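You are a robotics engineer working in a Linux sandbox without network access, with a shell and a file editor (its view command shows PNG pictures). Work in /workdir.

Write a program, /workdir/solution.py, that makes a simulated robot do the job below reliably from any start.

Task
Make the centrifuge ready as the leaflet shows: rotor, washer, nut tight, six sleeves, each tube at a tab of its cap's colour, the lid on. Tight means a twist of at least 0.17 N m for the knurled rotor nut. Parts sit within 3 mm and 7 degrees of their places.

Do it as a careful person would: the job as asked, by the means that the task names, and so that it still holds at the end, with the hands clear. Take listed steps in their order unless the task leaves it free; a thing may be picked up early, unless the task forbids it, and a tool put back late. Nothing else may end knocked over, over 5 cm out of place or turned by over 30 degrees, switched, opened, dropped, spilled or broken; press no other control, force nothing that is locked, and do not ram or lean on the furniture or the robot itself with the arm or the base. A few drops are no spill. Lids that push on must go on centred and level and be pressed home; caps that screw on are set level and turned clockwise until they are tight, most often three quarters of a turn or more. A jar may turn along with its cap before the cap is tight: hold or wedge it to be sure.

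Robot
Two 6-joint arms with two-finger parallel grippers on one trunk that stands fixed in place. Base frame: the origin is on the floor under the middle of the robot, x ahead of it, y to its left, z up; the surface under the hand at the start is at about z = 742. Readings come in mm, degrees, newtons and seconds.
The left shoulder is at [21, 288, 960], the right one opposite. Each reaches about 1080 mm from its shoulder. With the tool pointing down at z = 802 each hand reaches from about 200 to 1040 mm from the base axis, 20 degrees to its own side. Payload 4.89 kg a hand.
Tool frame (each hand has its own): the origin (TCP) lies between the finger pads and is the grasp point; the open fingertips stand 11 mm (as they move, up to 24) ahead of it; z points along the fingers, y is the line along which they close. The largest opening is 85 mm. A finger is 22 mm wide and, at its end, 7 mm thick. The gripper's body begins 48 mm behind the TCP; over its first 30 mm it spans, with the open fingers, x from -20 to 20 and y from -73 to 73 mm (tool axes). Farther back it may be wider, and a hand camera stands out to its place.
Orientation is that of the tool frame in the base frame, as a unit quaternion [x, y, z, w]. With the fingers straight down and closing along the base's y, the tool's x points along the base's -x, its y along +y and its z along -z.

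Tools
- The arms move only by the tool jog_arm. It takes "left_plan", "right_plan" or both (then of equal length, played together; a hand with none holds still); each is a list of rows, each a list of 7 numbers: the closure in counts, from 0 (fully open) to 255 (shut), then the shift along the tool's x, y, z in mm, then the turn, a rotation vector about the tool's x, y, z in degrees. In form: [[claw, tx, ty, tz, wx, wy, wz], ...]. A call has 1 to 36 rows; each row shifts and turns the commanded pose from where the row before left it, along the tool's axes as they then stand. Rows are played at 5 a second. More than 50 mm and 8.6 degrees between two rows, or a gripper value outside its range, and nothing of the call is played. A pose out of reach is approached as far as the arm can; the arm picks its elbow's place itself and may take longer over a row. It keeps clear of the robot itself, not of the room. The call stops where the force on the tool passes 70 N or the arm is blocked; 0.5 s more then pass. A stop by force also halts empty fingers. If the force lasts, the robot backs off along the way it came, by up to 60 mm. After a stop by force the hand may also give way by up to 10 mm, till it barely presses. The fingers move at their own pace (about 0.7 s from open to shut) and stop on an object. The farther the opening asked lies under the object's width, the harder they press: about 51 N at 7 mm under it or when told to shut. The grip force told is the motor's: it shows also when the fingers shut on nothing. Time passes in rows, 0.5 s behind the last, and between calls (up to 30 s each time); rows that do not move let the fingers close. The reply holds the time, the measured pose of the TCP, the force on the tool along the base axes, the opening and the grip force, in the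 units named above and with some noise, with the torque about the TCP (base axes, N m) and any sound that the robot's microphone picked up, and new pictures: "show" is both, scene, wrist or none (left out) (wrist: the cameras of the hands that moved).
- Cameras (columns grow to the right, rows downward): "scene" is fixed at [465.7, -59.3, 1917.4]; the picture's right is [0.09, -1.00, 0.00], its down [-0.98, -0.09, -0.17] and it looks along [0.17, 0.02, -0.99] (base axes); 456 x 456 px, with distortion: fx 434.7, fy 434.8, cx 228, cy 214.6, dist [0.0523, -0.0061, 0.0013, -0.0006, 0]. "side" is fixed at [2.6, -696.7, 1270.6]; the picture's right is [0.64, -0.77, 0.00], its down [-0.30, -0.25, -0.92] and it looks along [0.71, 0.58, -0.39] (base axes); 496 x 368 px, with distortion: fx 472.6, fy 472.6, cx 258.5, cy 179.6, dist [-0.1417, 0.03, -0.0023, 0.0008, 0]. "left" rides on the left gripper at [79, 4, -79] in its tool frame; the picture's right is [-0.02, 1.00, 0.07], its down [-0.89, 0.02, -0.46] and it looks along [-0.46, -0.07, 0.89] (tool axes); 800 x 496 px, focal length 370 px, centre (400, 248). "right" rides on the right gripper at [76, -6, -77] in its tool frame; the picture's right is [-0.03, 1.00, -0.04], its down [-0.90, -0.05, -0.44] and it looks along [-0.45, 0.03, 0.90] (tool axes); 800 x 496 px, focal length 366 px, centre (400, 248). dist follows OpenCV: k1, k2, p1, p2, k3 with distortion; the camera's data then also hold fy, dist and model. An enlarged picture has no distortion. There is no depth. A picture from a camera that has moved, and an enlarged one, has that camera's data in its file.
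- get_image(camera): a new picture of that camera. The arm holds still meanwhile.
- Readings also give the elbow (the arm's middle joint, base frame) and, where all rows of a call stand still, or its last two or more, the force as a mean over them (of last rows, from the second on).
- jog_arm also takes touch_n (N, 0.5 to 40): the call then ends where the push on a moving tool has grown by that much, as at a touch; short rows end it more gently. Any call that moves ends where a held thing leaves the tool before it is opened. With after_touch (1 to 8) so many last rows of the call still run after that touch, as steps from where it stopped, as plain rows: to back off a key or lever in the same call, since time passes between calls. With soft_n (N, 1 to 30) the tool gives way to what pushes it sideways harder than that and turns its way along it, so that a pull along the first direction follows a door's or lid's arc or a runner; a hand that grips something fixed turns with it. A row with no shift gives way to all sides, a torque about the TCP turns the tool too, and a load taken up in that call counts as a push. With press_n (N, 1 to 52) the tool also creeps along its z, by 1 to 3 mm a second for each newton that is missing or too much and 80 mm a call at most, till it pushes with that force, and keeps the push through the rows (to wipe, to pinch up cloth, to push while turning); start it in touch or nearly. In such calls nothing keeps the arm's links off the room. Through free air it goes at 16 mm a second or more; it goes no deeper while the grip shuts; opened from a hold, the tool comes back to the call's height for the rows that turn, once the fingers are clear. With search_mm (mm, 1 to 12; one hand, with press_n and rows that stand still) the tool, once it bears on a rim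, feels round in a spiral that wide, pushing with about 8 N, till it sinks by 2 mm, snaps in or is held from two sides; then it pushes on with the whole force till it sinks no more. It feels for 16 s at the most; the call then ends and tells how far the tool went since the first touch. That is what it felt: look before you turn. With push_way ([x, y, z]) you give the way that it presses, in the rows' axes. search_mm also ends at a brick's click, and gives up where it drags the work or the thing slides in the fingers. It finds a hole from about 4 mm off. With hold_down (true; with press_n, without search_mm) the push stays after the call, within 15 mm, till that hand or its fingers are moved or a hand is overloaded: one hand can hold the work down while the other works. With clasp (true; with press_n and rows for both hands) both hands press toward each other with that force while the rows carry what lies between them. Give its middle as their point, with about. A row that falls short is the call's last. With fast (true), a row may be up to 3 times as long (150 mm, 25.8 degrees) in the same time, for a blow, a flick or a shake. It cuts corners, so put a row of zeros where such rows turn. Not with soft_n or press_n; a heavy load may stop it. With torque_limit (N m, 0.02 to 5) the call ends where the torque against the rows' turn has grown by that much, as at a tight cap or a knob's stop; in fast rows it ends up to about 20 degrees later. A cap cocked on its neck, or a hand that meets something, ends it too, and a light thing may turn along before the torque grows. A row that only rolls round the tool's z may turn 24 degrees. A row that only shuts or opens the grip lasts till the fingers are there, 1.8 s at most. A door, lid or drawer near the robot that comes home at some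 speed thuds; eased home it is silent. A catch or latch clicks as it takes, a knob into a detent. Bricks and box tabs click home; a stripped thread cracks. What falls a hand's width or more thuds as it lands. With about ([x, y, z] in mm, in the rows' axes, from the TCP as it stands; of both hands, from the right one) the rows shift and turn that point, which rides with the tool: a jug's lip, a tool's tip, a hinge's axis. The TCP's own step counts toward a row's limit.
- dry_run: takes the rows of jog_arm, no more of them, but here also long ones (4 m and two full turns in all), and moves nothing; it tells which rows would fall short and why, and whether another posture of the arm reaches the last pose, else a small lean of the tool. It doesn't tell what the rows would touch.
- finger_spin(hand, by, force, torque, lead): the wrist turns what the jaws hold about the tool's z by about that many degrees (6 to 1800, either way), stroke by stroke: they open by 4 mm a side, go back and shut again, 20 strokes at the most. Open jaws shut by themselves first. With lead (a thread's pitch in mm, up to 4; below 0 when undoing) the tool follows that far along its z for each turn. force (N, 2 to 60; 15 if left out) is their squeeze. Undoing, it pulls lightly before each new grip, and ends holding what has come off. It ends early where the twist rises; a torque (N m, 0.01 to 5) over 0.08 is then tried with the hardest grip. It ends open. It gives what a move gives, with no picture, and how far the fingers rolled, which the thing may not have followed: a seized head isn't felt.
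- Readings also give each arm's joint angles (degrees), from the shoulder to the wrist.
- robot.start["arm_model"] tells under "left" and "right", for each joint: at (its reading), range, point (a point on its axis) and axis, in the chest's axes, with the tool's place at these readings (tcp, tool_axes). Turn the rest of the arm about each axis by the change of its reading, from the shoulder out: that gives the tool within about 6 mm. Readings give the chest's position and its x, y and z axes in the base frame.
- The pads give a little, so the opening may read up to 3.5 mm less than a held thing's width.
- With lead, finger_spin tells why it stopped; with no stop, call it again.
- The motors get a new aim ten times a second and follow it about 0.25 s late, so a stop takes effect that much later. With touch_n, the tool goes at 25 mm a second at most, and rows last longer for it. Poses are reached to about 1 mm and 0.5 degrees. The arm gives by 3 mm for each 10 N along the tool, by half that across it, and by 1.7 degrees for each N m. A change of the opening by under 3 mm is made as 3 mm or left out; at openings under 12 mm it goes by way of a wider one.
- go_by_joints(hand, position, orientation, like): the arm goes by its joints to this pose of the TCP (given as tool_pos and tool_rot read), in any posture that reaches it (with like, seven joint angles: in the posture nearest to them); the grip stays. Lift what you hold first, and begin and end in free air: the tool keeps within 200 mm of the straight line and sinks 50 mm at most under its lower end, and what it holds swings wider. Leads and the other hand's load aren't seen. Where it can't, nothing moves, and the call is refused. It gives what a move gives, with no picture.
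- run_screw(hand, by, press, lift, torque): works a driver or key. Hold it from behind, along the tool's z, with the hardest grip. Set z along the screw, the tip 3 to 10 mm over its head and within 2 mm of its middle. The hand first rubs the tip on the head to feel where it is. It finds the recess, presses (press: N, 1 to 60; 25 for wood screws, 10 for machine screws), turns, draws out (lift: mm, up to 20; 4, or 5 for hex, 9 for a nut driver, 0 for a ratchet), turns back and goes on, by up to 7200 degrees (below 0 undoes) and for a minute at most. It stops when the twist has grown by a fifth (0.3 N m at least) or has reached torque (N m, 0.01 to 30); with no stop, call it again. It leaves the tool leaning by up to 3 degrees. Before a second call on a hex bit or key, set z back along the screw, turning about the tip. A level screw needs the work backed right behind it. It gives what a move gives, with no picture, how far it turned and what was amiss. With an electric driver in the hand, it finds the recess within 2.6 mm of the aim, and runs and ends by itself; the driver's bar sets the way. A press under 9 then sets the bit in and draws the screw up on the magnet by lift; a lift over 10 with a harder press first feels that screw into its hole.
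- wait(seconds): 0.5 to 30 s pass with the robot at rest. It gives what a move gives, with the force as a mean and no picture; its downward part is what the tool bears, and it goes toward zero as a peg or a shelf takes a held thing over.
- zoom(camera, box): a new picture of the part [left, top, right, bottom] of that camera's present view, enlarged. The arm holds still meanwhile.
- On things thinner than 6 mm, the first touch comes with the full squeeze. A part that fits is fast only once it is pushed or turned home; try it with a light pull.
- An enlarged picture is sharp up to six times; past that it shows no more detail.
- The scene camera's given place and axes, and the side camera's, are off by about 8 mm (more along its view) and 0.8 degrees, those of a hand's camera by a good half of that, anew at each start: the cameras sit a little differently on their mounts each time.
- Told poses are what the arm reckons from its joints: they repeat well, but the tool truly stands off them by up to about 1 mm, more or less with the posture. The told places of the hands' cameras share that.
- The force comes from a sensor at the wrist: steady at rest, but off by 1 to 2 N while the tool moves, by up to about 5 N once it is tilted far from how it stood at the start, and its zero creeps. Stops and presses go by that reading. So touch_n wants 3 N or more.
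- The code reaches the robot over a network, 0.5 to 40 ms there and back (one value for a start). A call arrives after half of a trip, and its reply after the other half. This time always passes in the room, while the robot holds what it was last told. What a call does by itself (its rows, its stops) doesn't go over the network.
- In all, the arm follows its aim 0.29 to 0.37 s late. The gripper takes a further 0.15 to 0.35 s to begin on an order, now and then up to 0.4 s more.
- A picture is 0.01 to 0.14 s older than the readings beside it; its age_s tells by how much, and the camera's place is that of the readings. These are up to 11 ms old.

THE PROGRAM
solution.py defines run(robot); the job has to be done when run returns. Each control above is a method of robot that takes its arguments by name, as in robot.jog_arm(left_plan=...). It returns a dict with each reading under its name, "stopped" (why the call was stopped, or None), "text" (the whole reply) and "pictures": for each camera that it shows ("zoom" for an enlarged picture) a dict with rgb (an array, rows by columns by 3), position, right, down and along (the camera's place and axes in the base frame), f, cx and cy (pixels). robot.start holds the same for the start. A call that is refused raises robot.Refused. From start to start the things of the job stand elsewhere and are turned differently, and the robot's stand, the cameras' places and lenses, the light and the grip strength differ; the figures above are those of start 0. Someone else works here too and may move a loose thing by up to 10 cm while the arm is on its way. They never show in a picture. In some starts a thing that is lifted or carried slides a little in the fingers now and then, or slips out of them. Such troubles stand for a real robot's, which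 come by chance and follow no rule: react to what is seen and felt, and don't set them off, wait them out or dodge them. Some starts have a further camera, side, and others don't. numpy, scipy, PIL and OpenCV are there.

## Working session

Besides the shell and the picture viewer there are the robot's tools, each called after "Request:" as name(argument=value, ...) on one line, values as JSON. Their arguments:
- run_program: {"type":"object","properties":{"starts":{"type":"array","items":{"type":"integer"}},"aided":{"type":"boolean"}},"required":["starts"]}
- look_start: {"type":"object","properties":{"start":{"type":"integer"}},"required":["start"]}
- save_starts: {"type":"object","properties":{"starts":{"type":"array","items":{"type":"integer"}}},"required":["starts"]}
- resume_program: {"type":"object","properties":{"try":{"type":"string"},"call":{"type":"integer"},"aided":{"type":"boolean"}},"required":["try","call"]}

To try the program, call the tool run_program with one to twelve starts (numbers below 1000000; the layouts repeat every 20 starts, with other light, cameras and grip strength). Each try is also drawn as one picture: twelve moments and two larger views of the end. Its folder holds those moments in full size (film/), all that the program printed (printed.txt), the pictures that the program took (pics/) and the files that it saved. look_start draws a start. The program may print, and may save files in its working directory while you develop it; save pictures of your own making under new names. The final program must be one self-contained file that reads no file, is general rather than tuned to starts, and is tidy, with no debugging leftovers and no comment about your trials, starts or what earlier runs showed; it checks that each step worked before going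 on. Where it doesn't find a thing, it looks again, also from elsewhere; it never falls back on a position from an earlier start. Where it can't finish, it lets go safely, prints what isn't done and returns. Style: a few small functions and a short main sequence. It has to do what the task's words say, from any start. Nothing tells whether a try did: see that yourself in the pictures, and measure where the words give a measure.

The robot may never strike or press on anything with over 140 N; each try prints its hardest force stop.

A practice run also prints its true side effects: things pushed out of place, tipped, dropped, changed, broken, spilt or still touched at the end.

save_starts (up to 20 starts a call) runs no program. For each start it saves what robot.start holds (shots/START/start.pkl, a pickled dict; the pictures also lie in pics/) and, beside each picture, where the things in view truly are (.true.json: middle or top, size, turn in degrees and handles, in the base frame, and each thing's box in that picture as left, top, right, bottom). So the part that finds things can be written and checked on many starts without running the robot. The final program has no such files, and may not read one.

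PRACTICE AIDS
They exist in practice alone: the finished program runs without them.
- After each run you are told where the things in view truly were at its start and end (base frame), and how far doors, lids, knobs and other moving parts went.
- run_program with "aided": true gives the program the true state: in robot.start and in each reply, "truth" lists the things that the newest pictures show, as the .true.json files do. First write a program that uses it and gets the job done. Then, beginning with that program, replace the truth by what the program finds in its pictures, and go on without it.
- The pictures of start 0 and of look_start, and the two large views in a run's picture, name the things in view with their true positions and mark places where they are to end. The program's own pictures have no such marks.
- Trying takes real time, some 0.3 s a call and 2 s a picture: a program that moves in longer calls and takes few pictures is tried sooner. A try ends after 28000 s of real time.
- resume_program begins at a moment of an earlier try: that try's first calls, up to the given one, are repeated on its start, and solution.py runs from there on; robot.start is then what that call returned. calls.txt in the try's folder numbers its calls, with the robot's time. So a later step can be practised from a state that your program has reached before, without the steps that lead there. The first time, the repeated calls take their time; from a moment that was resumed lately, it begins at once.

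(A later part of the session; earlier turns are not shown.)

Request:
run_program(starts=[71,72,73,74,75,76,79,80,81,82,83,84], aided=false)

```text
start 71: the program ran to its end; ended at 586 s after 363 calls; force stops 0; side effects: none; picture: runs/023_start71/film.png
truly, at the start (base frame, mm): benchtop centrifuge middle [713.0, -23.0, 822.0], turned -92.0 degrees; six-armed rotor middle [732.0, -329.0, 765.0], turned -91.0 degrees; rotor washer middle [752.0, -452.0, 761.0], turned 84.0 degrees; tube sleeve middle [557.0, -243.0, 784.0], turned 72.0 degrees; red-capped sample tube middle [510.0, -289.0, 794.0], turned -120.0 degrees; tube sleeve middle [559.0, -286.0, 784.0], turned 160.0 degrees; yellow-capped sample tube middle [515.0, -375.0, 794.0], turned 19.0 degrees; tube sleeve middle [562.0, -329.0, 784.0], turned 31.0 degrees; purple-capped sample tube middle [513.0, -332.0, 794.0], turned 49.0 degrees; tube sleeve middle [564.0, -372.0, 784.0], turned 45.0 degrees; red-capped sample tube middle [508.0, -246.0, 794.0], turned 174.0 degrees; tube sleeve middle [567.0, -415.0, 784.0], turned 103.0 degrees; yellow-capped sample tube middle [518.0, -418.0, 794.0], turned 82.0 degrees; tube sleeve middle [569.0, -458.0, 784.0], turned -158.0 degrees; purple-capped sample tube middle [520.0, -461.0, 794.0], turned 85.0 degrees; domed centrifuge lid middle [662.0, 270.0, 788.0], turned -105.0 degrees
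truly, at the end (base frame, mm): benchtop centrifuge middle [713.0, -23.0, 822.0], turned -92.0 degrees; six-armed rotor middle [720.0, -23.0, 865.0], turned -92.0 degrees; tube sleeve middle [678.0, 4.0, 842.0], turned 130.0 degrees; red-capped sample tube middle [722.0, 28.0, 862.0], turned -47.0 degrees; tube sleeve middle [675.0, -46.0, 842.0], turned -172.0 degrees; yellow-capped sample tube middle [762.0, -49.0, 862.0], turned 47.0 degrees; tube sleeve middle [722.0, 27.0, 842.0], turned 117.0 degrees; purple-capped sample tube middle [675.0, -46.0, 862.0], turned 75.0 degrees; tube sleeve middle [764.0, 0.0, 842.0], turned 92.0 degrees; red-capped sample tube middle [717.0, -73.0, 862.0], turned -173.0 degrees; tube sleeve middle [718.0, -73.0, 842.0], turned -171.0 degrees; yellow-capped sample tube middle [677.0, 4.0, 862.0], turned 156.0 degrees; tube sleeve middle [762.0, -49.0, 842.0], turned -130.0 degrees; purple-capped sample tube middle [763.0, 1.0, 862.0], turned 132.0 degrees; domed centrifuge lid middle [719.0, -23.0, 915.0], turned -122.0 degrees; knurled rotor nut middle [719.0, -23.0, 895.0], turned -147.0 degrees

start 72: the program ran to its end; ended at 573 s after 364 calls; force stops 0; side effects: none; picture: runs/023_start72/film.png
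truly, at the start (base frame, mm): benchtop centrifuge middle [592.0, 10.0, 811.0], turned -78.0 degrees; six-armed rotor middle [656.0, -282.0, 754.0], turned 136.0 degrees; rotor washer middle [689.0, -416.0, 750.0], turned 90.0 degrees; tube sleeve middle [496.0, -218.0, 773.0], turned -177.0 degrees; red-capped sample tube middle [453.0, -391.0, 783.0], turned 64.0 degrees; tube sleeve middle [498.0, -261.0, 773.0], turned 86.0 degrees; yellow-capped sample tube middle [452.0, -348.0, 783.0], turned -173.0 degrees; tube sleeve middle [499.0, -304.0, 773.0], turned -112.0 degrees; purple-capped sample tube middle [450.0, -305.0, 783.0], turned 24.0 degrees; tube sleeve middle [501.0, -347.0, 773.0], turned 85.0 degrees; red-capped sample tube middle [455.0, -434.0, 783.0], turned -93.0 degrees; tube sleeve middle [502.0, -390.0, 773.0], turned 160.0 degrees; yellow-capped sample tube middle [449.0, -262.0, 783.0], turned 107.0 degrees; tube sleeve middle [504.0, -433.0, 773.0], turned 51.0 degrees; purple-capped sample tube middle [447.0, -219.0, 783.0], turned -67.0 degrees; domed centrifuge lid middle [686.0, 284.0, 777.0], turned 174.0 degrees
truly, at the end (base frame, mm): benchtop centrifuge middle [592.0, 10.0, 811.0], turned -78.0 degrees; six-armed rotor middle [598.0, 11.0, 855.0], turned 101.0 degrees; tube sleeve middle [551.0, 28.0, 831.0], turned -165.0 degrees; red-capped sample tube middle [587.0, 61.0, 851.0], turned 132.0 degrees; tube sleeve middle [588.0, 61.0, 832.0], turned -171.0 degrees; yellow-capped sample tube middle [646.0, -4.0, 852.0], turned -134.0 degrees; tube sleeve middle [607.0, -37.0, 832.0], turned -15.0 degrees; purple-capped sample tube middle [635.0, 44.0, 852.0], turned 49.0 degrees; tube sleeve middle [636.0, 45.0, 832.0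], turned 127.0 degrees; red-capped sample tube middle [608.0, -38.0, 852.0], turned -51.0 degrees; tube sleeve middle [646.0, -5.0, 832.0], turned -129.0 degrees; yellow-capped sample tube middle [550.0, 28.0, 851.0], turned 179.0 degrees; tube sleeve middle [560.0, -22.0, 832.0], turned 124.0 degrees; purple-capped sample tube middle [560.0, -21.0, 852.0], turned -49.0 degrees; domed centrifuge lid middle [599.0, 11.0, 904.0], turned 155.0 degrees; knurled rotor nut middle [598.0, 11.0, 885.0], turned 174.0 degrees

start 73: the program ran to its end; ended at 559 s after 355 calls; force stops 0; side effects: none; picture: runs/023_start73/film.png
truly, at the start (base frame, mm): benchtop centrifuge middle [723.0, -112.0, 810.0], turned -75.0 degrees; six-armed rotor middle [782.0, -397.0, 753.0], turned -170.0 degrees; rotor washer middle [769.0, -530.0, 749.0], turned 70.0 degrees; tube sleeve middle [639.0, -298.0, 772.0], turned -112.0 degrees; red-capped sample tube middle [536.0, -444.0, 782.0], turned -86.0 degrees; tube sleeve middle [625.0, -338.0, 772.0], turned -44.0 degrees; yellow-capped sample tube middle [578.0, -322.0, 782.0], turned -8.0 degrees; tube sleeve middle [610.0, -379.0, 772.0], turned -48.0 degrees; purple-capped sample tube middle [522.0, -484.0, 782.0], turned -147.0 degrees; tube sleeve middle [596.0, -419.0, 772.0], turned -159.0 degrees; red-capped sample tube middle [564.0, -363.0, 782.0], turned 114.0 degrees; tube sleeve middle [582.0, -460.0, 772.0], turned 55.0 degrees; yellow-capped sample tube middle [593.0, -281.0, 782.0], turned -30.0 degrees; tube sleeve middle [568.0, -501.0, 772.0], turned 18.0 degrees; purple-capped sample tube middle [550.0, -403.0, 782.0], turned 41.0 degrees; domed centrifuge lid middle [739.0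, 229.0, 776.0], turned -107.0 degrees
truly, at the end (base frame, mm): benchtop centrifuge middle [723.0, -112.0, 810.0], turned -75.0 degrees; six-armed rotor middle [729.0, -110.0, 853.0], turned -75.0 degrees; rotor washer middle [729.0, -110.0, 870.0], turned 106.0 degrees; tube sleeve middle [764.0, -76.0, 830.0], turned -128.0 degrees; red-capped sample tube middle [716.0, -62.0, 850.0], turned -100.0 degrees; tube sleeve middle [742.0, -159.0, 830.0], turned -104.0 degrees; yellow-capped sample tube middle [776.0, -125.0, 850.0], turned 7.0 degrees; tube sleeve middle [777.0, -124.0, 830.0], turned -19.0 degrees; purple-capped sample tube middle [764.0, -76.0, 850.0], turned -102.0 degrees; tube sleeve middle [681.0, -98.0, 830.0], turned -166.0 degrees; red-capped sample tube middle [742.0, -159.0, 850.0], turned 144.0 degrees; tube sleeve middle [694.0, -146.0, 830.0], turned 84.0 degrees; yellow-capped sample tube middle [680.0, -98.0, 850.0], turned -45.0 degrees; tube sleeve middle [716.0, -62.0, 830.0], turned 153.0 degrees; purple-capped sample tube middle [693.0, -146.0, 850.0], turned 49.0 degrees; domed centrifuge lid middle [730.0, -112.0, 903.0], turned -125.0 degrees

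start 74: the program ran to its end; ended at 582 s after 355 calls; force stops 0; side effects: none; picture: runs/023_start74/film.png
truly, at the start (base frame, mm): benchtop centrifuge middle [750.0, -34.0, 816.0], turned -98.0 degrees; six-armed rotor middle [772.0, -270.0, 759.0], turned -7.0 degrees; rotor washer middle [797.0, -389.0, 754.0], turned 91.0 degrees; tube sleeve middle [587.0, -225.0, 778.0], turned -115.0 degrees; red-capped sample tube middle [537.0, -311.0, 788.0], turned 31.0 degrees; tube sleeve middle [586.0, -268.0, 778.0], turned 167.0 degrees; yellow-capped sample tube middle [537.0, -354.0, 788.0], turned -38.0 degrees; tube sleeve middle [586.0, -311.0, 778.0], turned 59.0 degrees; purple-capped sample tube middle [538.0, -268.0, 788.0], turned 83.0 degrees; tube sleeve middle [586.0, -354.0, 778.0], turned 159.0 degrees; red-capped sample tube middle [536.0, -397.0, 788.0], turned 37.0 degrees; tube sleeve middle [585.0, -397.0, 778.0], turned -47.0 degrees; yellow-capped sample tube middle [538.0, -225.0, 788.0], turned 112.0 degrees; tube sleeve middle [585.0, -440.0, 778.0], turned 160.0 degrees; purple-capped sample tube middle [536.0, -440.0, 788.0], turned -119.0 degrees; domed centrifuge lid middle [685.0, 334.0, 782.0], turned -71.0 degrees
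truly, at the end (base frame, mm): benchtop centrifuge middle [750.0, -34.0, 816.0], turned -98.0 degrees; six-armed rotor middle [757.0, -35.0, 859.0], turned 83.0 degrees; rotor washer middle [757.0, -35.0, 876.0], turned 111.0 degrees; tube sleeve middle [762.0, 15.0, 836.0], turned -122.0 degrees; red-capped sample tube middle [762.0, 15.0, 856.0], turned 54.0 degrees; tube sleeve middle [803.0, -15.0, 836.0], turned -170.0 degrees; yellow-capped sample tube middle [798.0, -65.0, 856.0], turned -1.0 degrees; tube sleeve middle [711.0, -54.0, 836.0], turned 37.0 degrees; purple-capped sample tube middle [711.0, -54.0, 856.0], turned 106.0 degrees; tube sleeve middle [751.0, -84.0, 836.0], turned -148.0 degrees; red-capped sample tube middle [750.0, -84.0, 856.0], turned 121.0 degrees; tube sleeve middle [717.0, -4.0, 836.0], turned 6.0 degrees; yellow-capped sample tube middle [716.0, -3.0, 856.0], turned 90.0 degrees; tube sleeve middle [798.0, -65.0, 836.0], turned -177.0 degrees; purple-capped sample tube middle [802.0, -15.0, 856.0], turned -80.0 degrees; domed centrifuge lid middle [757.0, -35.0, 909.0], turned -93.0 degrees

start 75: the program ran to its end; ended at 578 s after 360 calls; force stops 0; side effects: none; picture: runs/023_start75/film.png
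truly, at the start (base frame, mm): benchtop centrifuge middle [539.0, 123.0, 811.0], turned 81.0 degrees; six-armed rotor middle [704.0, -109.0, 754.0], turned -123.0 degrees; rotor washer middle [765.0, -225.0, 749.0], turned 103.0 degrees; tube sleeve middle [535.0, -87.0, 773.0], turned 59.0 degrees; red-capped sample tube middle [459.0, -294.0, 783.0], turned 157.0 degrees; tube sleeve middle [530.0, -130.0, 773.0], turned 9.0 degrees; yellow-capped sample tube middle [481.0, -123.0, 783.0], turned 23.0 degrees; tube sleeve middle [524.0, -172.0, 773.0], turned -84.0 degrees; purple-capped sample tube middle [487.0, -81.0, 783.0], turned -142.0 degrees; tube sleeve middle [519.0, -215.0, 773.0], turned 130.0 degrees; red-capped sample tube middle [470.0, -209.0, 783.0], turned 18.0 degrees; tube sleeve middle [513.0, -258.0, 773.0], turned -128.0 degrees; yellow-capped sample tube middle [476.0, -166.0, 783.0], turned 45.0 degrees; tube sleeve middle [508.0, -300.0, 773.0], turned 11.0 degrees; purple-capped sample tube middle [465.0, -251.0, 783.0], turned 123.0 degrees; domed centrifuge lid middle [533.0, 476.0, 777.0], turned -60.0 degrees
truly, at the end (base frame, mm): benchtop centrifuge middle [539.0, 123.0, 811.0], turned 81.0 degrees; six-armed rotor middle [533.0, 124.0, 854.0], turned -99.0 degrees; rotor washer middle [533.0, 124.0, 871.0], turned 118.0 degrees; tube sleeve middle [540.0, 173.0, 831.0], turned 50.0 degrees; red-capped sample tube middle [540.0, 173.0, 851.0], turned 147.0 degrees; tube sleeve middle [494.0, 155.0, 831.0], turned -31.0 degrees; yellow-capped sample tube middle [494.0, 155.0, 851.0], turned 58.0 degrees; tube sleeve middle [486.0, 106.0, 831.0], turned -93.0 degrees; purple-capped sample tube middle [579.0, 141.0, 851.0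], turned -136.0 degrees; tube sleeve middle [579.0, 142.0, 831.0], turned 150.0 degrees; red-capped sample tube middle [525.0, 74.0, 851.0], turned 53.0 degrees; tube sleeve middle [571.0, 92.0, 831.0], turned -168.0 degrees; yellow-capped sample tube middle [571.0, 92.0, 851.0], turned 66.0 degrees; tube sleeve middle [525.0, 74.0, 831.0], turned 2.0 degrees; purple-capped sample tube middle [486.0, 106.0, 851.0], turned 114.0 degrees; domed centrifuge lid middle [533.0, 123.0, 904.0], turned -114.0 degrees

start 76: the program ran to its end; ended at 625 s after 398 calls; force stops 0; side effects: none; picture: runs/023_start76/film.png
truly, at the start (base frame, mm): benchtop centrifuge middle [727.0, -23.0, 824.0], turned 164.0 degrees; six-armed rotor middle [805.0, -303.0, 767.0], turned 164.0 degrees; rotor washer middle [834.0, -428.0, 762.0], turned -96.0 degrees; tube sleeve middle [648.0, -242.0, 786.0], turned 33.0 degrees; red-capped sample tube middle [594.0, -278.0, 796.0], turned -14.0 degrees; tube sleeve middle [642.0, -284.0, 786.0], turned 135.0 degrees; yellow-capped sample tube middle [588.0, -321.0, 796.0], turned -69.0 degrees; tube sleeve middle [637.0, -327.0, 786.0], turned 126.0 degrees; purple-capped sample tube middle [599.0, -236.0, 796.0], turned 171.0 degrees; tube sleeve middle [631.0, -370.0, 786.0], turned 40.0 degrees; red-capped sample tube middle [577.0, -406.0, 796.0], turned 50.0 degrees; tube sleeve middle [626.0, -412.0, 786.0], turned -60.0 degrees; yellow-capped sample tube middle [572.0, -449.0, 796.0], turned 150.0 degrees; tube sleeve middle [620.0, -455.0, 786.0], turned 41.0 degrees; purple-capped sample tube middle [583.0, -363.0, 796.0], turned 142.0 degrees; domed centrifuge lid middle [740.0, 350.0, 790.0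], turned 165.0 degrees
truly, at the end (base frame, mm): benchtop centrifuge middle [727.0, -23.0, 824.0], turned 164.0 degrees; six-armed rotor middle [725.0, -29.0, 867.0], turned 165.0 degrees; rotor washer middle [726.0, -29.0, 884.0], turned -88.0 degrees; tube sleeve middle [690.0, -64.0, 844.0], turned 50.0 degrees; red-capped sample tube middle [773.0, -43.0, 864.0], turned -44.0 degrees; tube sleeve middle [713.0, 19.0, 844.0], turned 151.0 degrees; yellow-capped sample tube middle [690.0, -64.0, 864.0], turned -56.0 degrees; tube sleeve middle [738.0, -77.0, 844.0], turned -175.0 degrees; purple-capped sample tube middle [738.0, -77.0, 864.0], turned -176.0 degrees; tube sleeve middle [678.0, -15.0, 844.0], turned 131.0 degrees; red-capped sample tube middle [678.0, -15.0, 864.0], turned 80.0 degrees; tube sleeve middle [761.0, 7.0, 844.0], turned 18.0 degrees; yellow-capped sample tube middle [761.0, 7.0, 864.0], turned -135.0 degrees; tube sleeve middle [773.0, -42.0, 844.0], turned 117.0 degrees; purple-capped sample tube middle [713.0, 20.0, 864.0], turned -129.0 degrees; domed centrifuge lid middle [726.0, -29.0, 917.0], turned 134.0 degrees

start 79: the program ran to its end; ended at 607 s after 390 calls; force stops 0; side effects: none; picture: runs/023_start79/film.png
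truly, at the start (base frame, mm): benchtop centrifuge middle [679.0, 39.0, 812.0], turned -107.0 degrees; six-armed rotor middle [713.0, -212.0, 756.0], turned 49.0 degrees; rotor washer middle [769.0, -322.0, 752.0], turned -89.0 degrees; tube sleeve middle [564.0, -191.0, 774.0], turned -53.0 degrees; red-capped sample tube middle [508.0, -224.0, 784.0], turned 111.0 degrees; tube sleeve middle [556.0, -233.0, 774.0], turned -47.0 degrees; yellow-capped sample tube middle [476.0, -393.0, 784.0], turned 135.0 degrees; tube sleeve middle [548.0, -276.0, 774.0], turned -26.0 degrees; purple-capped sample tube middle [516.0, -182.0, 784.0], turned -11.0 degrees; tube sleeve middle [540.0, -318.0, 774.0], turned -141.0 degrees; red-capped sample tube middle [492.0, -309.0, 784.0], turned 126.0 degrees; tube sleeve middle [532.0, -360.0, 774.0], turned 6.0 degrees; yellow-capped sample tube middle [500.0, -267.0, 784.0], turned 139.0 degrees; tube sleeve middle [524.0, -402.0, 774.0], turned -121.0 degrees; purple-capped sample tube middle [484.0, -351.0, 784.0], turned 146.0 degrees; domed centrifuge lid middle [670.0, 389.0, 778.0], turned -152.0 degrees
truly, at the end (base frame, mm): benchtop centrifuge middle [679.0, 39.0, 812.0], turned -107.0 degrees; six-armed rotor middle [686.0, 37.0, 856.0], turned 74.0 degrees; tube sleeve middle [700.0, 84.0, 832.0], turned -69.0 degrees; red-capped sample tube middle [700.0, 84.0, 853.0], turned 95.0 degrees; tube sleeve middle [651.0, 72.0, 833.0], turned -77.0 degrees; yellow-capped sample tube middle [721.0, 0.0, 852.0], turned -164.0 degrees; tube sleeve middle [637.0, 25.0, 833.0], turned -27.0 degrees; purple-capped sample tube middle [735.0, 48.0, 853.0], turned 14.0 degrees; tube sleeve middle [735.0, 48.0, 832.0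], turned -114.0 degrees; red-capped sample tube middle [671.0, -11.0, 853.0], turned 156.0 degrees; tube sleeve middle [671.0, -11.0, 832.0], turned 100.0 degrees; yellow-capped sample tube middle [651.0, 72.0, 853.0], turned 167.0 degrees; tube sleeve middle [721.0, 0.0, 832.0], turned -108.0 degrees; purple-capped sample tube middle [637.0, 25.0, 853.0], turned -170.0 degrees; domed centrifuge lid middle [686.0, 36.0, 905.0], turned 176.0 degrees; knurled rotor nut middle [686.0, 37.0, 886.0], turned 157.0 degrees

start 80: the program ran to its end; ended at 568 s after 355 calls; force stops 0; side effects: none; picture: runs/023_start80/film.png
truly, at the start (base frame, mm): benchtop centrifuge middle [765.0, -46.0, 818.0], turned -78.0 degrees; six-armed rotor middle [783.0, -300.0, 761.0], turned -116.0 degrees; rotor washer middle [832.0, -430.0, 757.0], turned -93.0 degrees; tube sleeve middle [657.0, -245.0, 780.0], turned 109.0 degrees; red-capped sample tube middle [607.0, -287.0, 790.0], turned 178.0 degrees; tube sleeve middle [656.0, -288.0, 780.0], turned -67.0 degrees; yellow-capped sample tube middle [606.0, -373.0, 790.0], turned 133.0 degrees; tube sleeve middle [656.0, -331.0, 780.0], turned 2.0 degrees; purple-capped sample tube middle [608.0, -244.0, 790.0], turned 155.0 degrees; tube sleeve middle [655.0, -373.0, 780.0], turned -45.0 degrees; red-capped sample tube middle [605.0, -459.0, 790.0], turned 36.0 degrees; tube sleeve middle [655.0, -416.0, 780.0], turned 173.0 degrees; yellow-capped sample tube middle [607.0, -330.0, 790.0], turned 33.0 degrees; tube sleeve middle [654.0, -459.0, 780.0], turned 73.0 degrees; purple-capped sample tube middle [606.0, -416.0, 790.0], turned -85.0 degrees; domed centrifuge lid middle [708.0, 308.0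, 784.0], turned -90.0 degrees
truly, at the end (base frame, mm): benchtop centrifuge middle [765.0, -46.0, 818.0], turned -78.0 degrees; six-armed rotor middle [772.0, -44.0, 861.0], turned -78.0 degrees; tube sleeve middle [735.0, -77.0, 838.0], turned 77.0 degrees; red-capped sample tube middle [782.0, -93.0, 858.0], turned -125.0 degrees; tube sleeve middle [782.0, -93.0, 838.0], turned -11.0 degrees; yellow-capped sample tube middle [818.0, -59.0, 858.0], turned 160.0 degrees; tube sleeve middle [760.0, 4.0, 838.0], turned 15.0 degrees; purple-capped sample tube middle [808.0, -11.0, 858.0], turned -177.0 degrees; tube sleeve middle [809.0, -11.0, 838.0], turned -18.0 degrees; red-capped sample tube middle [760.0, 4.0, 858.0], turned 125.0 degrees; tube sleeve middle [725.0, -29.0, 838.0], turned 155.0 degrees; yellow-capped sample tube middle [724.0, -29.0, 858.0], turned 14.0 degrees; tube sleeve middle [819.0, -60.0, 838.0], turned 98.0 degrees; purple-capped sample tube middle [735.0, -78.0, 858.0], turned -13.0 degrees; domed centrifuge lid middle [772.0, -44.0, 911.0], turned -108.0 degrees; knurled rotor nut middle [772.0, -44.0, 891.0], turned 152.0 degrees

start 81: the program ran to its end; ended at 581 s after 361 calls; force stops 0; side effects: none; picture: runs/023_start81/film.png
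truly, at the start (base frame, mm): benchtop centrifuge middle [677.0, 26.0, 824.0], turned 73.0 degrees; six-armed rotor middle [761.0, -233.0, 767.0], turned -74.0 degrees; rotor washer middle [812.0, -350.0, 762.0], turned 94.0 degrees; tube sleeve middle [576.0, -180.0, 786.0], turned -155.0 degrees; red-capped sample tube middle [540.0, -313.0, 796.0], turned 59.0 degrees; tube sleeve middle [580.0, -223.0, 786.0], turned -143.0 degrees; yellow-capped sample tube middle [532.0, -227.0, 796.0], turned 43.0 degrees; tube sleeve middle [585.0, -265.0, 786.0], turned 85.0 degrees; purple-capped sample tube middle [528.0, -185.0, 796.0], turned 107.0 degrees; tube sleeve middle [589.0, -308.0, 786.0], turned -97.0 degrees; red-capped sample tube middle [544.0, -356.0, 796.0], turned 29.0 degrees; tube sleeve middle [593.0, -351.0, 786.0], turned 43.0 degrees; yellow-capped sample tube middle [548.0, -399.0, 796.0], turned 121.0 degrees; tube sleeve middle [597.0, -394.0, 786.0], turned 136.0 degrees; purple-capped sample tube middle [536.0, -270.0, 796.0], turned -131.0 degrees; domed centrifuge lid middle [646.0, 380.0, 790.0], turned -9.0 degrees
truly, at the end (base frame, mm): benchtop centrifuge middle [677.0, 26.0, 824.0], turned 73.0 degrees; six-armed rotor middle [671.0, 28.0, 867.0], turned -106.0 degrees; rotor washer middle [671.0, 28.0, 884.0], turned 114.0 degrees; tube sleeve middle [657.0, -21.0, 844.0], turned -141.0 degrees; red-capped sample tube middle [683.0, 76.0, 864.0], turned 133.0 degrees; tube sleeve middle [622.0, 16.0, 844.0], turned -70.0 degrees; yellow-capped sample tube middle [636.0, 64.0, 864.0], turned 12.0 degrees; tube sleeve middle [684.0, 76.0, 844.0], turned 160.0 degrees; purple-capped sample tube middle [622.0, 16.0, 864.0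], turned 121.0 degrees; tube sleeve middle [636.0, 64.0, 844.0], turned -54.0 degrees; red-capped sample tube middle [657.0, -21.0, 864.0], turned 73.0 degrees; tube sleeve middle [720.0, 39.0, 844.0], turned 71.0 degrees; yellow-capped sample tube middle [706.0, -8.0, 864.0], turned 164.0 degrees; tube sleeve middle [706.0, -9.0, 844.0], turned 180.0 degrees; purple-capped sample tube middle [720.0, 39.0, 864.0], turned -106.0 degrees; domed centrifuge lid middle [671.0, 27.0, 917.0], turned -40.0 degrees

start 82: the program ran to its end; ended at 575 s after 370 calls; force stops 0; side effects: none; picture: runs/023_start82/film.png
truly, at the start (base frame, mm): benchtop centrifuge middle [750.0, 49.0, 823.0], turned -65.0 degrees; six-armed rotor middle [818.0, -220.0, 767.0], turned -92.0 degrees; rotor washer middle [870.0, -335.0, 762.0], turned 94.0 degrees; tube sleeve middle [671.0, -211.0, 785.0], turned -61.0 degrees; red-capped sample tube middle [632.0, -263.0, 795.0], turned -137.0 degrees; tube sleeve middle [680.0, -253.0, 785.0], turned 34.0 degrees; yellow-capped sample tube middle [667.0, -431.0, 795.0], turned -25.0 degrees; tube sleeve middle [688.0, -295.0, 785.0], turned -83.0 degrees; purple-capped sample tube middle [623.0, -221.0, 795.0], turned -69.0 degrees; tube sleeve middle [697.0, -337.0, 785.0], turned -63.0 degrees; red-capped sample tube middle [658.0, -389.0, 795.0], turned -29.0 degrees; tube sleeve middle [706.0, -379.0, 785.0], turned 79.0 degrees; yellow-capped sample tube middle [641.0, -305.0, 795.0], turned -146.0 degrees; tube sleeve middle [715.0, -421.0, 785.0], turned 98.0 degrees; purple-capped sample tube middle [649.0, -347.0, 795.0], turned -78.0 degrees; domed centrifuge lid middle [694.0, 407.0, 789.0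], turned -105.0 degrees
truly, at the end (base frame, mm): benchtop centrifuge middle [750.0, 49.0, 823.0], turned -65.0 degrees; six-armed rotor middle [756.0, 52.0, 866.0], turned -66.0 degrees; rotor washer middle [756.0, 51.0, 884.0], turned 109.0 degrees; tube sleeve middle [735.0, 97.0, 843.0], turned -51.0 degrees; red-capped sample tube middle [735.0, 97.0, 863.0], turned -112.0 degrees; tube sleeve middle [726.0, 11.0, 843.0], turned 59.0 degrees; yellow-capped sample tube middle [804.0, 47.0, 863.0], turned 14.0 degrees; tube sleeve middle [706.0, 57.0, 843.0], turned -14.0 degrees; purple-capped sample tube middle [727.0, 11.0, 863.0], turned -46.0 degrees; tube sleeve middle [785.0, 92.0, 843.0], turned -39.0 degrees; red-capped sample tube middle [776.0, 6.0, 863.0], turned 40.0 degrees; tube sleeve middle [804.0, 47.0, 843.0], turned 137.0 degrees; yellow-capped sample tube middle [706.0, 57.0, 863.0], turned -109.0 degrees; tube sleeve middle [775.0, 6.0, 843.0], turned 121.0 degrees; purple-capped sample tube middle [784.0, 92.0, 863.0], turned -54.0 degrees; domed centrifuge lid middle [756.0, 52.0, 916.0], turned -140.0 degrees

start 83: the program ran to its end; ended at 618 s after 360 calls; force stops 0; side effects: none; picture: runs/023_start83/film.png
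truly, at the start (base frame, mm): benchtop centrifuge middle [789.0, 131.0, 824.0], turned -81.0 degrees; six-armed rotor middle [842.0, -160.0, 767.0], turned 159.0 degrees; rotor washer middle [883.0, -273.0, 762.0], turned 89.0 degrees; tube sleeve middle [709.0, -91.0, 786.0], turned 11.0 degrees; red-capped sample tube middle [657.0, -131.0, 796.0], turned 150.0 degrees; tube sleeve middle [706.0, -134.0, 786.0], turned 4.0 degrees; yellow-capped sample tube middle [655.0, -174.0, 796.0], turned 111.0 degrees; tube sleeve middle [704.0, -177.0, 786.0], turned 11.0 degrees; purple-capped sample tube middle [649.0, -303.0, 796.0], turned 19.0 degrees; tube sleeve middle [702.0, -220.0, 786.0], turned -57.0 degrees; red-capped sample tube middle [660.0, -88.0, 796.0], turned -71.0 degrees; tube sleeve middle [700.0, -263.0, 786.0], turned 74.0 degrees; yellow-capped sample tube middle [651.0, -260.0, 796.0], turned 106.0 degrees; tube sleeve middle [698.0, -306.0, 786.0], turned -106.0 degrees; purple-capped sample tube middle [653.0, -217.0, 796.0], turned -109.0 degrees; domed centrifuge lid middle [691.0, 437.0, 790.0], turned -64.0 degrees
truly, at the end (base frame, mm): benchtop centrifuge middle [789.0, 131.0, 824.0], turned -81.0 degrees; six-armed rotor middle [796.0, 132.0, 867.0], turned 99.0 degrees; rotor washer middle [796.0, 132.0, 884.0], turned 110.0 degrees; tube sleeve middle [804.0, 83.0, 844.0], turned 36.0 degrees; red-capped sample tube middle [804.0, 83.0, 864.0], turned 174.0 degrees; tube sleeve middle [757.0, 101.0, 844.0], turned -16.0 degrees; yellow-capped sample tube middle [842.0, 115.0, 864.0], turned 133.0 degrees; tube sleeve middle [842.0, 115.0, 844.0], turned 5.0 degrees; purple-capped sample tube middle [757.0, 100.0, 864.0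], turned 43.0 degrees; tube sleeve middle [749.0, 150.0, 844.0], turned -78.0 degrees; red-capped sample tube middle [786.0, 182.0, 864.0], turned -48.0 degrees; tube sleeve middle [834.0, 165.0, 844.0], turned 97.0 degrees; yellow-capped sample tube middle [749.0, 150.0, 864.0], turned 130.0 degrees; tube sleeve middle [787.0, 182.0, 844.0], turned -37.0 degrees; purple-capped sample tube middle [835.0, 164.0, 864.0], turned -84.0 degrees; domed centrifuge lid middle [796.0, 133.0, 917.0], turned -85.0 degrees

start 84: the program ran to its end; ended at 579 s after 357 calls; force stops 0; side effects: none; picture: runs/023_start84/film.png
truly, at the start (base frame, mm): benchtop centrifuge middle [768.0, -59.0, 823.0], turned -86.0 degrees; six-armed rotor middle [836.0, -291.0, 766.0], turned 160.0 degrees; rotor washer middle [881.0, -403.0, 762.0], turned -85.0 degrees; tube sleeve middle [654.0, -234.0, 785.0], turned 143.0 degrees; red-capped sample tube middle [634.0, -412.0, 795.0], turned 25.0 degrees; tube sleeve middle [661.0, -276.0, 785.0], turned -135.0 degrees; yellow-capped sample tube middle [613.0, -285.0, 795.0], turned 1.0 degrees; tube sleeve middle [669.0, -319.0, 785.0], turned -28.0 degrees; purple-capped sample tube middle [606.0, -242.0, 795.0], turned -172.0 degrees; tube sleeve middle [676.0, -361.0, 785.0], turned 94.0 degrees; red-capped sample tube middle [642.0, -454.0, 795.0], turned 126.0 degrees; tube sleeve middle [683.0, -404.0, 785.0], turned -50.0 degrees; yellow-capped sample tube middle [627.0, -369.0, 795.0], turned 12.0 degrees; tube sleeve middle [690.0, -446.0, 785.0], turned -131.0 degrees; purple-capped sample tube middle [620.0, -327.0, 795.0], turned 112.0 degrees; domed centrifuge lid middle [752.0, 285.0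, 789.0], turned 17.0 degrees
truly, at the end (base frame, mm): benchtop centrifuge middle [768.0, -59.0, 823.0], turned -86.0 degrees; six-armed rotor middle [775.0, -58.0, 866.0], turned 94.0 degrees; rotor washer middle [775.0, -58.0, 883.0], turned -85.0 degrees; tube sleeve middle [771.0, -9.0, 843.0], turned 132.0 degrees; red-capped sample tube middle [778.0, -110.0, 863.0], turned 59.0 degrees; tube sleeve middle [733.0, -87.0, 843.0], turned -176.0 degrees; yellow-capped sample tube middle [820.0, -80.0, 863.0], turned 4.0 degrees; tube sleeve middle [778.0, -109.0, 843.0], turned 20.0 degrees; purple-capped sample tube middle [733.0, -87.0, 863.0], turned -168.0 degrees; tube sleeve middle [729.0, -36.0, 843.0], turned 156.0 degrees; red-capped sample tube middle [770.0, -9.0, 863.0], turned -172.0 degrees; tube sleeve middle [816.0, -31.0, 843.0], turned -17.0 degrees; yellow-capped sample tube middle [728.0, -36.0, 863.0], turned 76.0 degrees; tube sleeve middle [820.0, -80.0, 843.0], turned -68.0 degrees; purple-capped sample tube middle [816.0, -31.0, 863.0], turned 131.0 degrees; domed centrifuge lid middle [775.0, -58.0, 916.0], turned -9.0 degrees
```

```bash
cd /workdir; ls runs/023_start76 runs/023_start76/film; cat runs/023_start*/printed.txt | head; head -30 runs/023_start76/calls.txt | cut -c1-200
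```

```text
runs/023_start76:
calls.txt
film
film.png
pics
printed.txt
solution.py

runs/023_start76/film:
00_0s.png
01_27s.png
02_50s.png
03_87s.png
04_113s.png
05_147s.png
06_192s.png
07_243s.png
08_300s.png
09_417s.png
10_513s.png
11_625s.png
1 3.1 s jog_arm
2 5.4 s jog_arm
3 5.4 s get_image
4 7.5 s jog_arm
5 7.5 s zoom
6 11.6 s jog_arm
7 11.6 s zoom
8 15.7 s jog_arm
9 15.7 s zoom
10 19.8 s jog_arm
11 19.8 s zoom
12 23.9 s jog_arm
13 23.9 s zoom
14 26.8 s jog_arm
15 26.8 s get_image
16 29.9 s jog_arm
17 29.9 s get_image
18 29.9 s zoom
19 32.6 s jog_arm
20 32.6 s get_image
21 32.7 s zoom
22 35.4 s jog_arm
23 35.4 s get_image
24 35.5 s zoom
25 38.9 s jog_arm
26 38.9 s get_image
27 42.0 s jog_arm
28 42.0 s get_image
29 45.1 s jog_arm
30 45.1 s zoom
```

View /workdir/runs/023_start76/film.png

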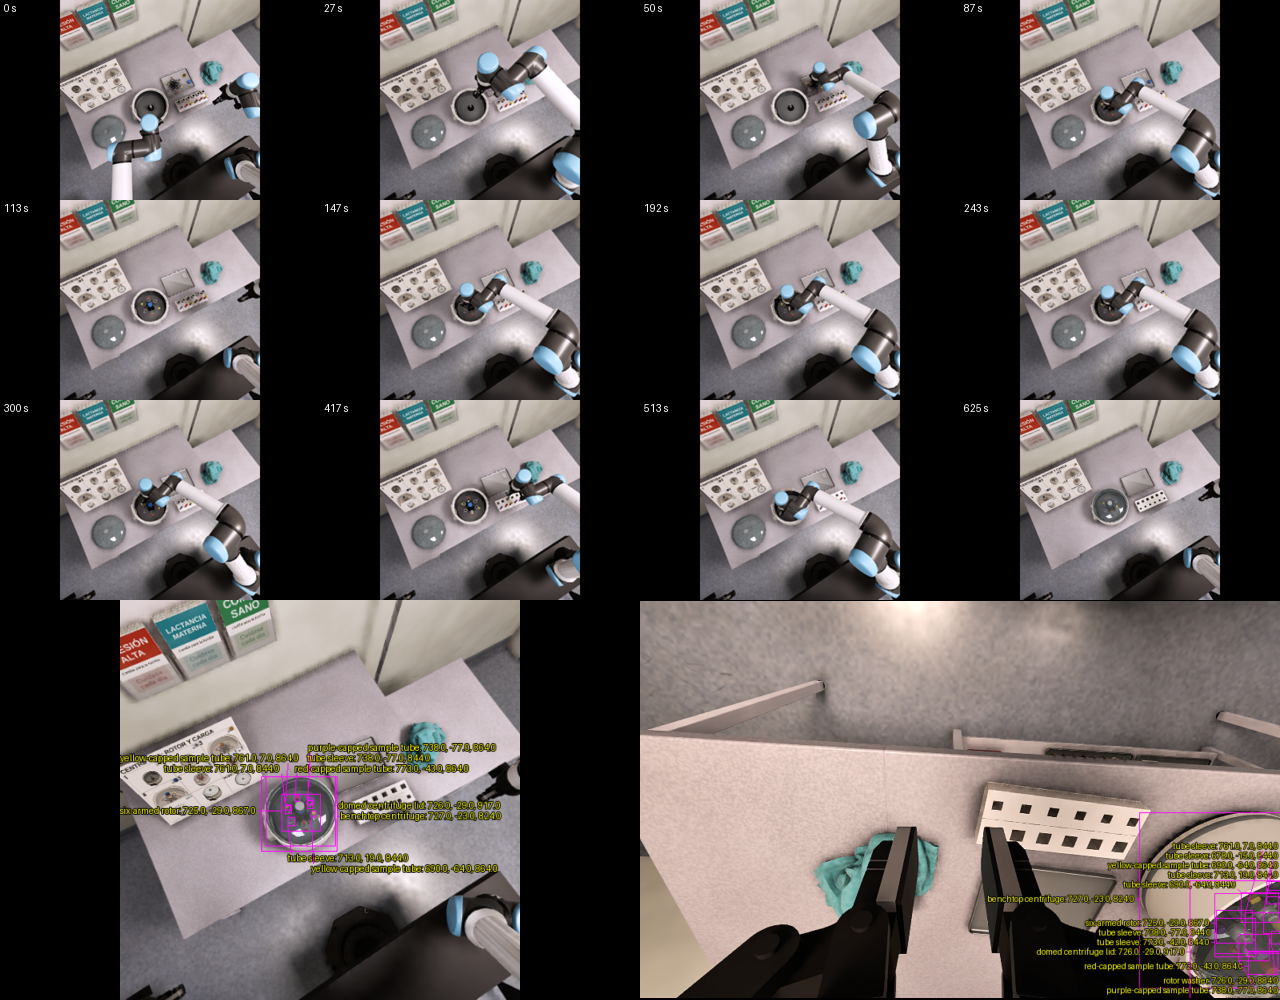

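```bash
cd /workdir && cat > dev/seq.py <<'E'
import sys, glob, re
for d in sorted(glob.glob('runs/%s_start*' % sys.argv[1]), key=lambda d: int(d.split('start')[1])):
    rows = [l.split() for l in open(d + '/calls.txt')]
    s = ''.join({'jog_arm': '.', 'get_image': 'G', 'zoom': 'z'}[r[3]] for r in rows)
    print(d, len(s), set(' '.join(r[4:]) for r in rows))
    out, i = [], 0
    pats = [('S', r'\.z\.z\.{5}Gz\.{4}z'), ('T', r'G\.z\.z\.{5}Gz\.{4}z'), ('R', r'\.[zG]\.[zG]\.{5}G\.{4}[zG]')]
    while i < len(s):
        for n, p in pats:
            m = re.match(p, s[i:])
            if m: out.append('[%s]' % n); i += m.end(); break
        else:
            if not out or out[-1].startswith('['): out.append(' %d:' % (i + 1))
            out.append(s[i]); i += 1
    print('  ', re.sub(r'\.{12,}', lambda m: '(%d)' % len(m.group()), ''.join(out)))
E
python dev/seq.py 023
```

```text
runs/023_start71 363 {''}
    1:..G.z.z.z.z.z.G.Gz.Gz.Gz.G.G[R][S][S] 76:..z.z.z.z.z.G..G(50)z[S][S][S][S][S][S][T][T][T][T][T] 324:G.[T] 343:..G.G[R] 363:.
runs/023_start72 364 {''}
    1:..G.z.z.z.z.z.G.Gz.Gz.Gz.G.G[R][S][S] 76:..z.z.z.z.z.G..G(51)z[S][S][S][S][S][S][T][T][T][T][T] 325:G.[T] 344:..G.G[R] 364:.
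runs/023_start73 355 {''}
    1:..G.z.z.z.z.z.G.Gz.Gz.Gz.G.G[R][S][S] 76:..z.z.z.z.z.G..G(40)z[S][S][S][S][S][S][T][T][T][T][T] 314:G.[T] 333:..G.G[R] 353:.G.
runs/023_start74 355 {''}
    1:..G.z.z.z.z.z.G.Gz.Gz.Gz.G.G[R][S][S] 76:..z.z.z.z.z.G..G(42)z[S][S][S][S][S][S][T][T][T][T][T] 316:G.[T] 335:..G.G[R] 355:.
runs/023_start75 360 {''}
    1:..G.z.z.z.z.z.G.Gz.Gz.Gz.G.G[R][S] 60:.z.z.z[T] 83:..z.z.z.z.z.G..G(38)z[S][S][S][S][S][S][T][T][T][T] 302:G.[T] 321:G.[T] 340:..G.G[R] 360:.
runs/023_start76 398 {''}
    1:..G.z.z.z.z.z.G.Gz.Gz.Gz.G.G[R][S][S] 76:..z.z.z.z.z.G..G(69)z[S][S][S][S] 226:.z.z.......[T][S] 270:G.[T] 289:G.[T][T][T][T] 359:G.[T] 378:..G.G[R] 398:.
runs/023_start79 390 {''}
    1:..G.z.z.z.z.z.G.Gz.Gz.Gz.G.G[R][S][S] 76:..z.z.z.z.z.G..G(46)z[S][S][S][S][S] 219:.z.z.......[T][T][T][T][T] 315:G.[T] 334:G.G.z.z.......GG.[T] 368:..G.G.G[R] 390:.
runs/023_start80 355 {''}
    1:..G.z.z.z.z.z.G.Gz.Gz.Gz.G.G[R][S][S] 76:..z.z.z.z.z.G..G(40)z[S][S][S][S][S][S][T][T][T] 280:G.[T][T] 316:G.[T] 335:..G.G[R] 355:.
runs/023_start81 361 {''}
    1:..G.z.z.z.z.z.G.Gz.Gz.Gz.G.G[R][S][S] 76:..z.z.z.z.z.G..G(46)z[S][S][S][S][S][S][T][T][T][T] 303:G.[T] 322:G.[T] 341:..G.G[R] 361:.
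runs/023_start82 370 {''}
    1:..G.z.z.z.z.z.G.Gz.Gz.Gz.G.G[R][S][S] 76:..z.z.z.z.z.G..G(49)z.z.z[S][S][S][S][S][S][T][T][T] 293:G.[T] 312:G.[T] 331:G.[T] 350:..G.G[R] 370:.
runs/023_start83 360 {''}
    1:..G.z.z.z.z.z.G.Gz.Gz.Gz.G.G[R][S] 60:.z.z.....Gz...Gz....z..z.z.z.z.z.G(38)z..[T][S][S][S][S] 216:.[T][T][T][T][T][T] 319:G.G.[T] 340:..G.G[R] 360:.
runs/023_start84 357 {''}
    1:..G.z.z.z.z.z.G.Gz.Gz.Gz.G.G[R] 44:.z.z.....Gz...Gz....z[S] 81:..z.z.z.z.z.G..G(39)z[S][S][S][S][S][S][T][T][T][T][T] 318:G.[T] 337:..G.G[R] 357:.
```

```bash
cd /workdir && sed -n 88,162p runs/023_start76/calls.txt | awk '{printf "%s:%s ", $1, $2}'; echo; sed -n 224,242p runs/023_start76/calls.txt | awk '{printf "%s:%s%s ", $1, $2, substr($4,1,1)}'; echo; sed -n 217,235p runs/023_start79/calls.txt | awk '{printf "%s:%s%s ", $1, $2, substr($4,1,1)}'; echo;  sed -n 334,356p runs/023_start79/calls.txt | awk '{printf "%s:%s%s ", $1, $2, substr($4,1,1)}'; echo; ls runs/023_start82/pics | grep png | tr '\n' ' ' | cut -c1-1200; cat dev/sheet.py
```

```text
88:134.2 89:138.2 90:141.7 91:141.8 92:146.8 93:148.9 94:151.1 95:155.4 96:156.7 97:160.4 98:161.9 99:166.2 100:167.5 101:171.2 102:173.2 103:178.7 104:180.5 105:184.2 106:186.4 107:191.5 108:192.8 109:196.5 110:198.7 111:204.2 112:205.5 113:209.3 114:211.5 115:215.8 116:217.5 117:221.2 118:222.7 119:227.8 120:229.2 121:232.9 122:234.9 123:243.1 124:244.0 125:244.9 126:245.8 127:246.7 128:247.6 129:248.5 130:249.4 131:250.4 132:251.3 133:252.2 134:253.1 135:254.0 136:254.9 137:255.8 138:256.7 139:257.6 140:258.6 141:259.5 142:260.4 143:261.3 144:262.2 145:263.1 146:264.0 147:264.9 148:265.8 149:266.7 150:267.6 151:268.6 152:269.5 153:270.4 154:271.3 155:272.2 156:273.1 157:274.0 158:275.3 159:276.9 160:278.0 161:278.1 162:281.8 
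224:376.4j 225:376.4z 226:378.9j 227:378.9z 228:380.3j 229:380.3z 230:381.8j 231:383.5j 232:385.1j 233:386.9j 234:388.4j 235:389.7j 236:392.0j 237:392.0g 238:394.5j 239:394.5z 240:395.9j 241:395.9z 242:397.5j 
217:364.9j 218:364.9z 219:367.9j 220:368.0z 221:369.2j 222:369.3z 223:370.7j 224:372.3j 225:373.7j 226:375.2j 227:376.7j 228:377.9j 229:380.7j 230:380.7g 231:383.7j 232:383.8z 233:385.1j 234:385.1z 235:386.5j 
334:527.6g 335:529.0j 336:529.0g 337:531.9j 338:531.9z 339:533.0j 340:533.0z 341:534.5j 342:536.3j 343:537.7j 344:539.2j 345:540.6j 346:541.8j 347:544.2j 348:544.3g 349:544.4g 350:545.9j 351:545.9g 352:548.8j 353:548.8z 354:550.1j 355:550.2z 356:551.6j 
000_left.png 000_right.png 000_scene.png 000_side.png 003_right.png 006_zoom.png 008_zoom.png 011_zoom.png 013_zoom.png 016_zoom.png 018_right.png 021_right.png 022_zoom.png 024_right.png 025_zoom.png 028_right.png 029_zoom.png 031_right.png 034_right.png 036_zoom.png 038_right.png 046_right.png 052_right.png 055_zoom.png 057_zoom.png 064_right.png 065_zoom.png 071_zoom.png 074_zoom.png 076_zoom.png 083_right.png 084_zoom.png 090_zoom.png 094_zoom.png 097_zoom.png 099_zoom.png 102_zoom.png 104_zoom.png 106_left.png 110_right.png 170_zoom.png 172_zoom.png 174_zoom.png 176_zoom.png 178_zoom.png 185_right.png 186_zoom.png 192_zoom.png 194_zoom.png 196_zoom.png 203_right.png 204_zoom.png 209_zoom.png 211_zoom.png 213_zoom.png 220_right.png 221_zoom.png 227_zoom.png 229_zoom.png 231_zoom.png 237_right.png 238_zoom.png 244_zoom.png 246_zoom.png 248_zoom.png 255_right.png 256_zoom.png 261_zoom.png 263_zoom.png 265_zoom.png 272_right.png 273_zoom.png 278_zoom.png 279_right.png 281_zoom.png 283_zoom.png 290_right.png 291_zoom.png 296_zoom.png 297_right.png 299_zoom.png 301_zoom.png 308_right.png 309_zoom.png 314_zoom.png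 315_right.png 317_zoom.png 319_zoom.png 326_right.png 327_zoom.png 332
import sys
from PIL import Image, ImageDraw
out, cols, rot = sys.argv[1], int(sys.argv[2]), int(sys.argv[3])
scale = float(sys.argv[4])
ims=[]
for f in sys.argv[5:]:
    im=Image.open(f).convert('RGB').rotate(rot)
    if scale!=1: im=im.resize((int(im.width*scale),int(im.height*scale)),Image.LANCZOS)
    ImageDraw.Draw(im).text((3,3),'/'.join(f.split('/')[-2:]),fill=(0,255,0))
    ims.append(im)
w=max(i.width for i in ims);h=max(i.height for i in ims)
W=Image.new('RGB',(w*cols,h*((len(ims)+cols-1)//cols)))
for i,im in enumerate(ims): W.paste(im,((i%cols)*w,(i//cols)*h))
W.save('/workdir/pics/'+out+'.png')
```

```bash
cd /workdir && python dev/sheet.py c6a 3 0 0.55 runs/023_start82/pics/170_zoom.png runs/023_start82/pics/172_zoom.png runs/023_start82/pics/174_zoom.png; ls runs/023_start76/pics | grep png | awk -F_ '$1>235 && $1<262' | tr '\n' ' '; echo; ls runs/023_start79/pics | grep png | awk -F_ '($1>228 && $1<255) || ($1>350 && $1<385)' | tr '\n' ' '; echo; sed -n 88,146p runs/023_start82/calls.txt | awk '{printf "%s:%s%s ", $1, $2, substr($4,1,1)}'; cat dev/off.py | head -60
```

```text
239_right.png 240_zoom.png 245_zoom.png 248_zoom.png 250_zoom.png 256_right.png 257_zoom.png 
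230_right.png 231_zoom.png 236_zoom.png 239_zoom.png 241_zoom.png 247_right.png 248_zoom.png 254_zoom.png 355_zoom.png 356_right.png 358_right.png 361_zoom.png 363_zoom.png 369_right.png 370_zoom.png 375_zoom.png 376_right.png 378_right.png 380_zoom.png 382_zoom.png 
88:126.8g 89:130.5j 90:134.4j 91:134.4g 92:139.3j 93:141.1j 94:143.1j 95:147.7j 96:149.3j 97:152.8j 98:154.8j 99:159.0j 100:160.2j 101:163.8j 102:165.6j 103:169.8j 104:171.4j 105:175.0j 106:176.8j 107:181.4j 108:182.6j 109:186.2j 110:188.1j 111:192.3j 112:193.5j 113:197.1j 114:199.5j 115:204.1j 116:205.7j 117:209.3j 118:211.3j 119:215.5j 120:216.7j 121:220.3j 122:221.7j 123:229.5j 124:231.5j 125:232.3j 126:233.1j 127:233.9j 128:234.7j 129:235.5j 130:236.2j 131:237.1j 132:237.8j 133:238.6j 134:239.4j 135:240.2j 136:241.0j 137:241.8j 138:243.0j 139:244.4j 140:245.4j 141:245.4z 142:249.2j 143:249.2z 144:250.5j 145:250.5z 146:252.1j import sys, glob, json, pickle, time, os
import numpy as np, cv2
np.set_printoptions(precision=2, suppress=True, linewidth=200)
exec(''.join(open(f).read() for f in sorted(glob.glob('/workdir/src/*.py'))))
class H:
    def __init__(s): s.mount = np.eye(4)
def quatpose(p, q):
    T = np.eye(4); T[:3, :3] = Rotation.from_quat(q).as_matrix(); T[:3, 3] = p; return T
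def mk(pic, read, side, h):
    h.pose = quatpose(read[side + '_tool_pos'], read[side + '_tool_rot']); h.gap = read[side + '_finger_gap']
    return View(pic, h)
def old(name, h, side='right'):
    d = pickle.load(open('/workdir/runs/' + name + '.pkl', 'rb')); d['rgb'] = cv2.imread('/workdir/runs/' + name + '.png')[..., ::-1].copy()
    return mk(d, d['read'], side, h)
def shot(s):
    d = pickle.load(open(f'/workdir/shots/{s}/start.pkl', 'rb')); T = {}
    for f in glob.glob(f'/workdir/shots/{s}/pics/*.true.json'):
        for t in json.load(open(f))['things']: T[(t['name'], tuple(t['centre']))] = t
    return {k: mk(d['pictures'][k], d, k, H()) for k in ('left', 'right')}, list(T.values())
def show(T): return '%s lean %s yaw %.1f' % (T[:3, 3], np.degrees(T[:2, 2]).round(1), heading(T[:, 0]))
def overlay(view, items, crop=40, size=None, mask=True, rot=True):
    im = view.rgb[..., ::-1].copy()
    if mask: im[view.free == 0] = (im[view.free == 0] * .7 + (60, 0, 60)).clip(0, 255)
    px = [view.outline(s, T)[1] for s, T in items]
    lo, hi = np.zeros(2, int), np.array(im.shape[1::-1])
    if crop and len(px) and len(np.concatenate(px)):
        a = np.concatenate(px); lo = np.maximum(a.min(0) - crop, 0).astype(int); hi = np.minimum(a.max(0) + crop, hi).astype(int)
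    im = im[lo[1]:hi[1], lo[0]:hi[0]]
    k = 1 if size is None else min(size[0] / im.shape[1], size[1] / im.shape[0])
    im = cv2.resize(im, None, fx=k, fy=k, interpolation=cv2.INTER_CUBIC if k > 1 else cv2.INTER_AREA)
    for p in px:
        for u, v in (p - lo + .5) * k - .5: cv2.circle(im, (int(round(u * 16)), int(round(v * 16))), 16, (0, 255, 0), -1, cv2.LINE_AA, 4)
    return im[::-1, ::-1].copy() if rot else im
def sheet(name, ims, cols, labels=None):
    h, w = max(i.shape[0] for i in ims), max(i.shape[1] for i in ims)
    W = np.zeros((h * ((len(ims) + cols - 1) // cols), w * cols, 3), np.uint8)
    for k, i in enumerate(ims):
        y, x = k // cols * h, k % cols * w
        W[y:y + i.shape[0], x:x + i.shape[1]] = i
        if labels: cv2.putText(W, str(labels[k]), (x + 3, y + 14), 0, .45, (0, 255, 255), 1, cv2.LINE_AA)
    cv2.imwrite('/workdir/pics/%s.png' % name, W)
def tune(make, p0, groups, doubt, reach=1., sig=.5, it=6):
    """groups: list of (guess pose, views). Fits shape parameters together with the poses."""
    p0 = np.array(p0, float) + .013; p = p0.copy(); X = np.zeros((len(groups), 6)); doubt = np.array(doubt, float)
    def raw(sh, eye):
        keep = Shape.hides; Shape.hides = lambda s, P, e: np.zeros(len(P), bool)
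        P = sh.outline(eye)[0]; Shape.hides = keep; return P
    for k in range(it):
        A, b, w = [], [], []
        sh = make(*p)
        for gi, (G, views) in enumerate(groups):
            T = lambda x: G @ pose(*np.split(x * doubt, 2)); F = T(X[gi])
            for v in views:
                P, px, n = v.outline(sh, F)
                if not len(P): continue
                eye = apply(inv(F), v.camera[:3, 3]); R0 = raw(sh, eye)
                idx = np.argmin(norm(P[:, None] - R0[None], axis=2), 1)
                sc = v.f / norm(eye); width = max(2, reach * sc * (1 if k < 2 else .5))
                q, tr = v.snap(px, n, width)
                m = lambda F_, P_: ((v.project(apply(F_, P_)) - q) * n).sum(1)
```

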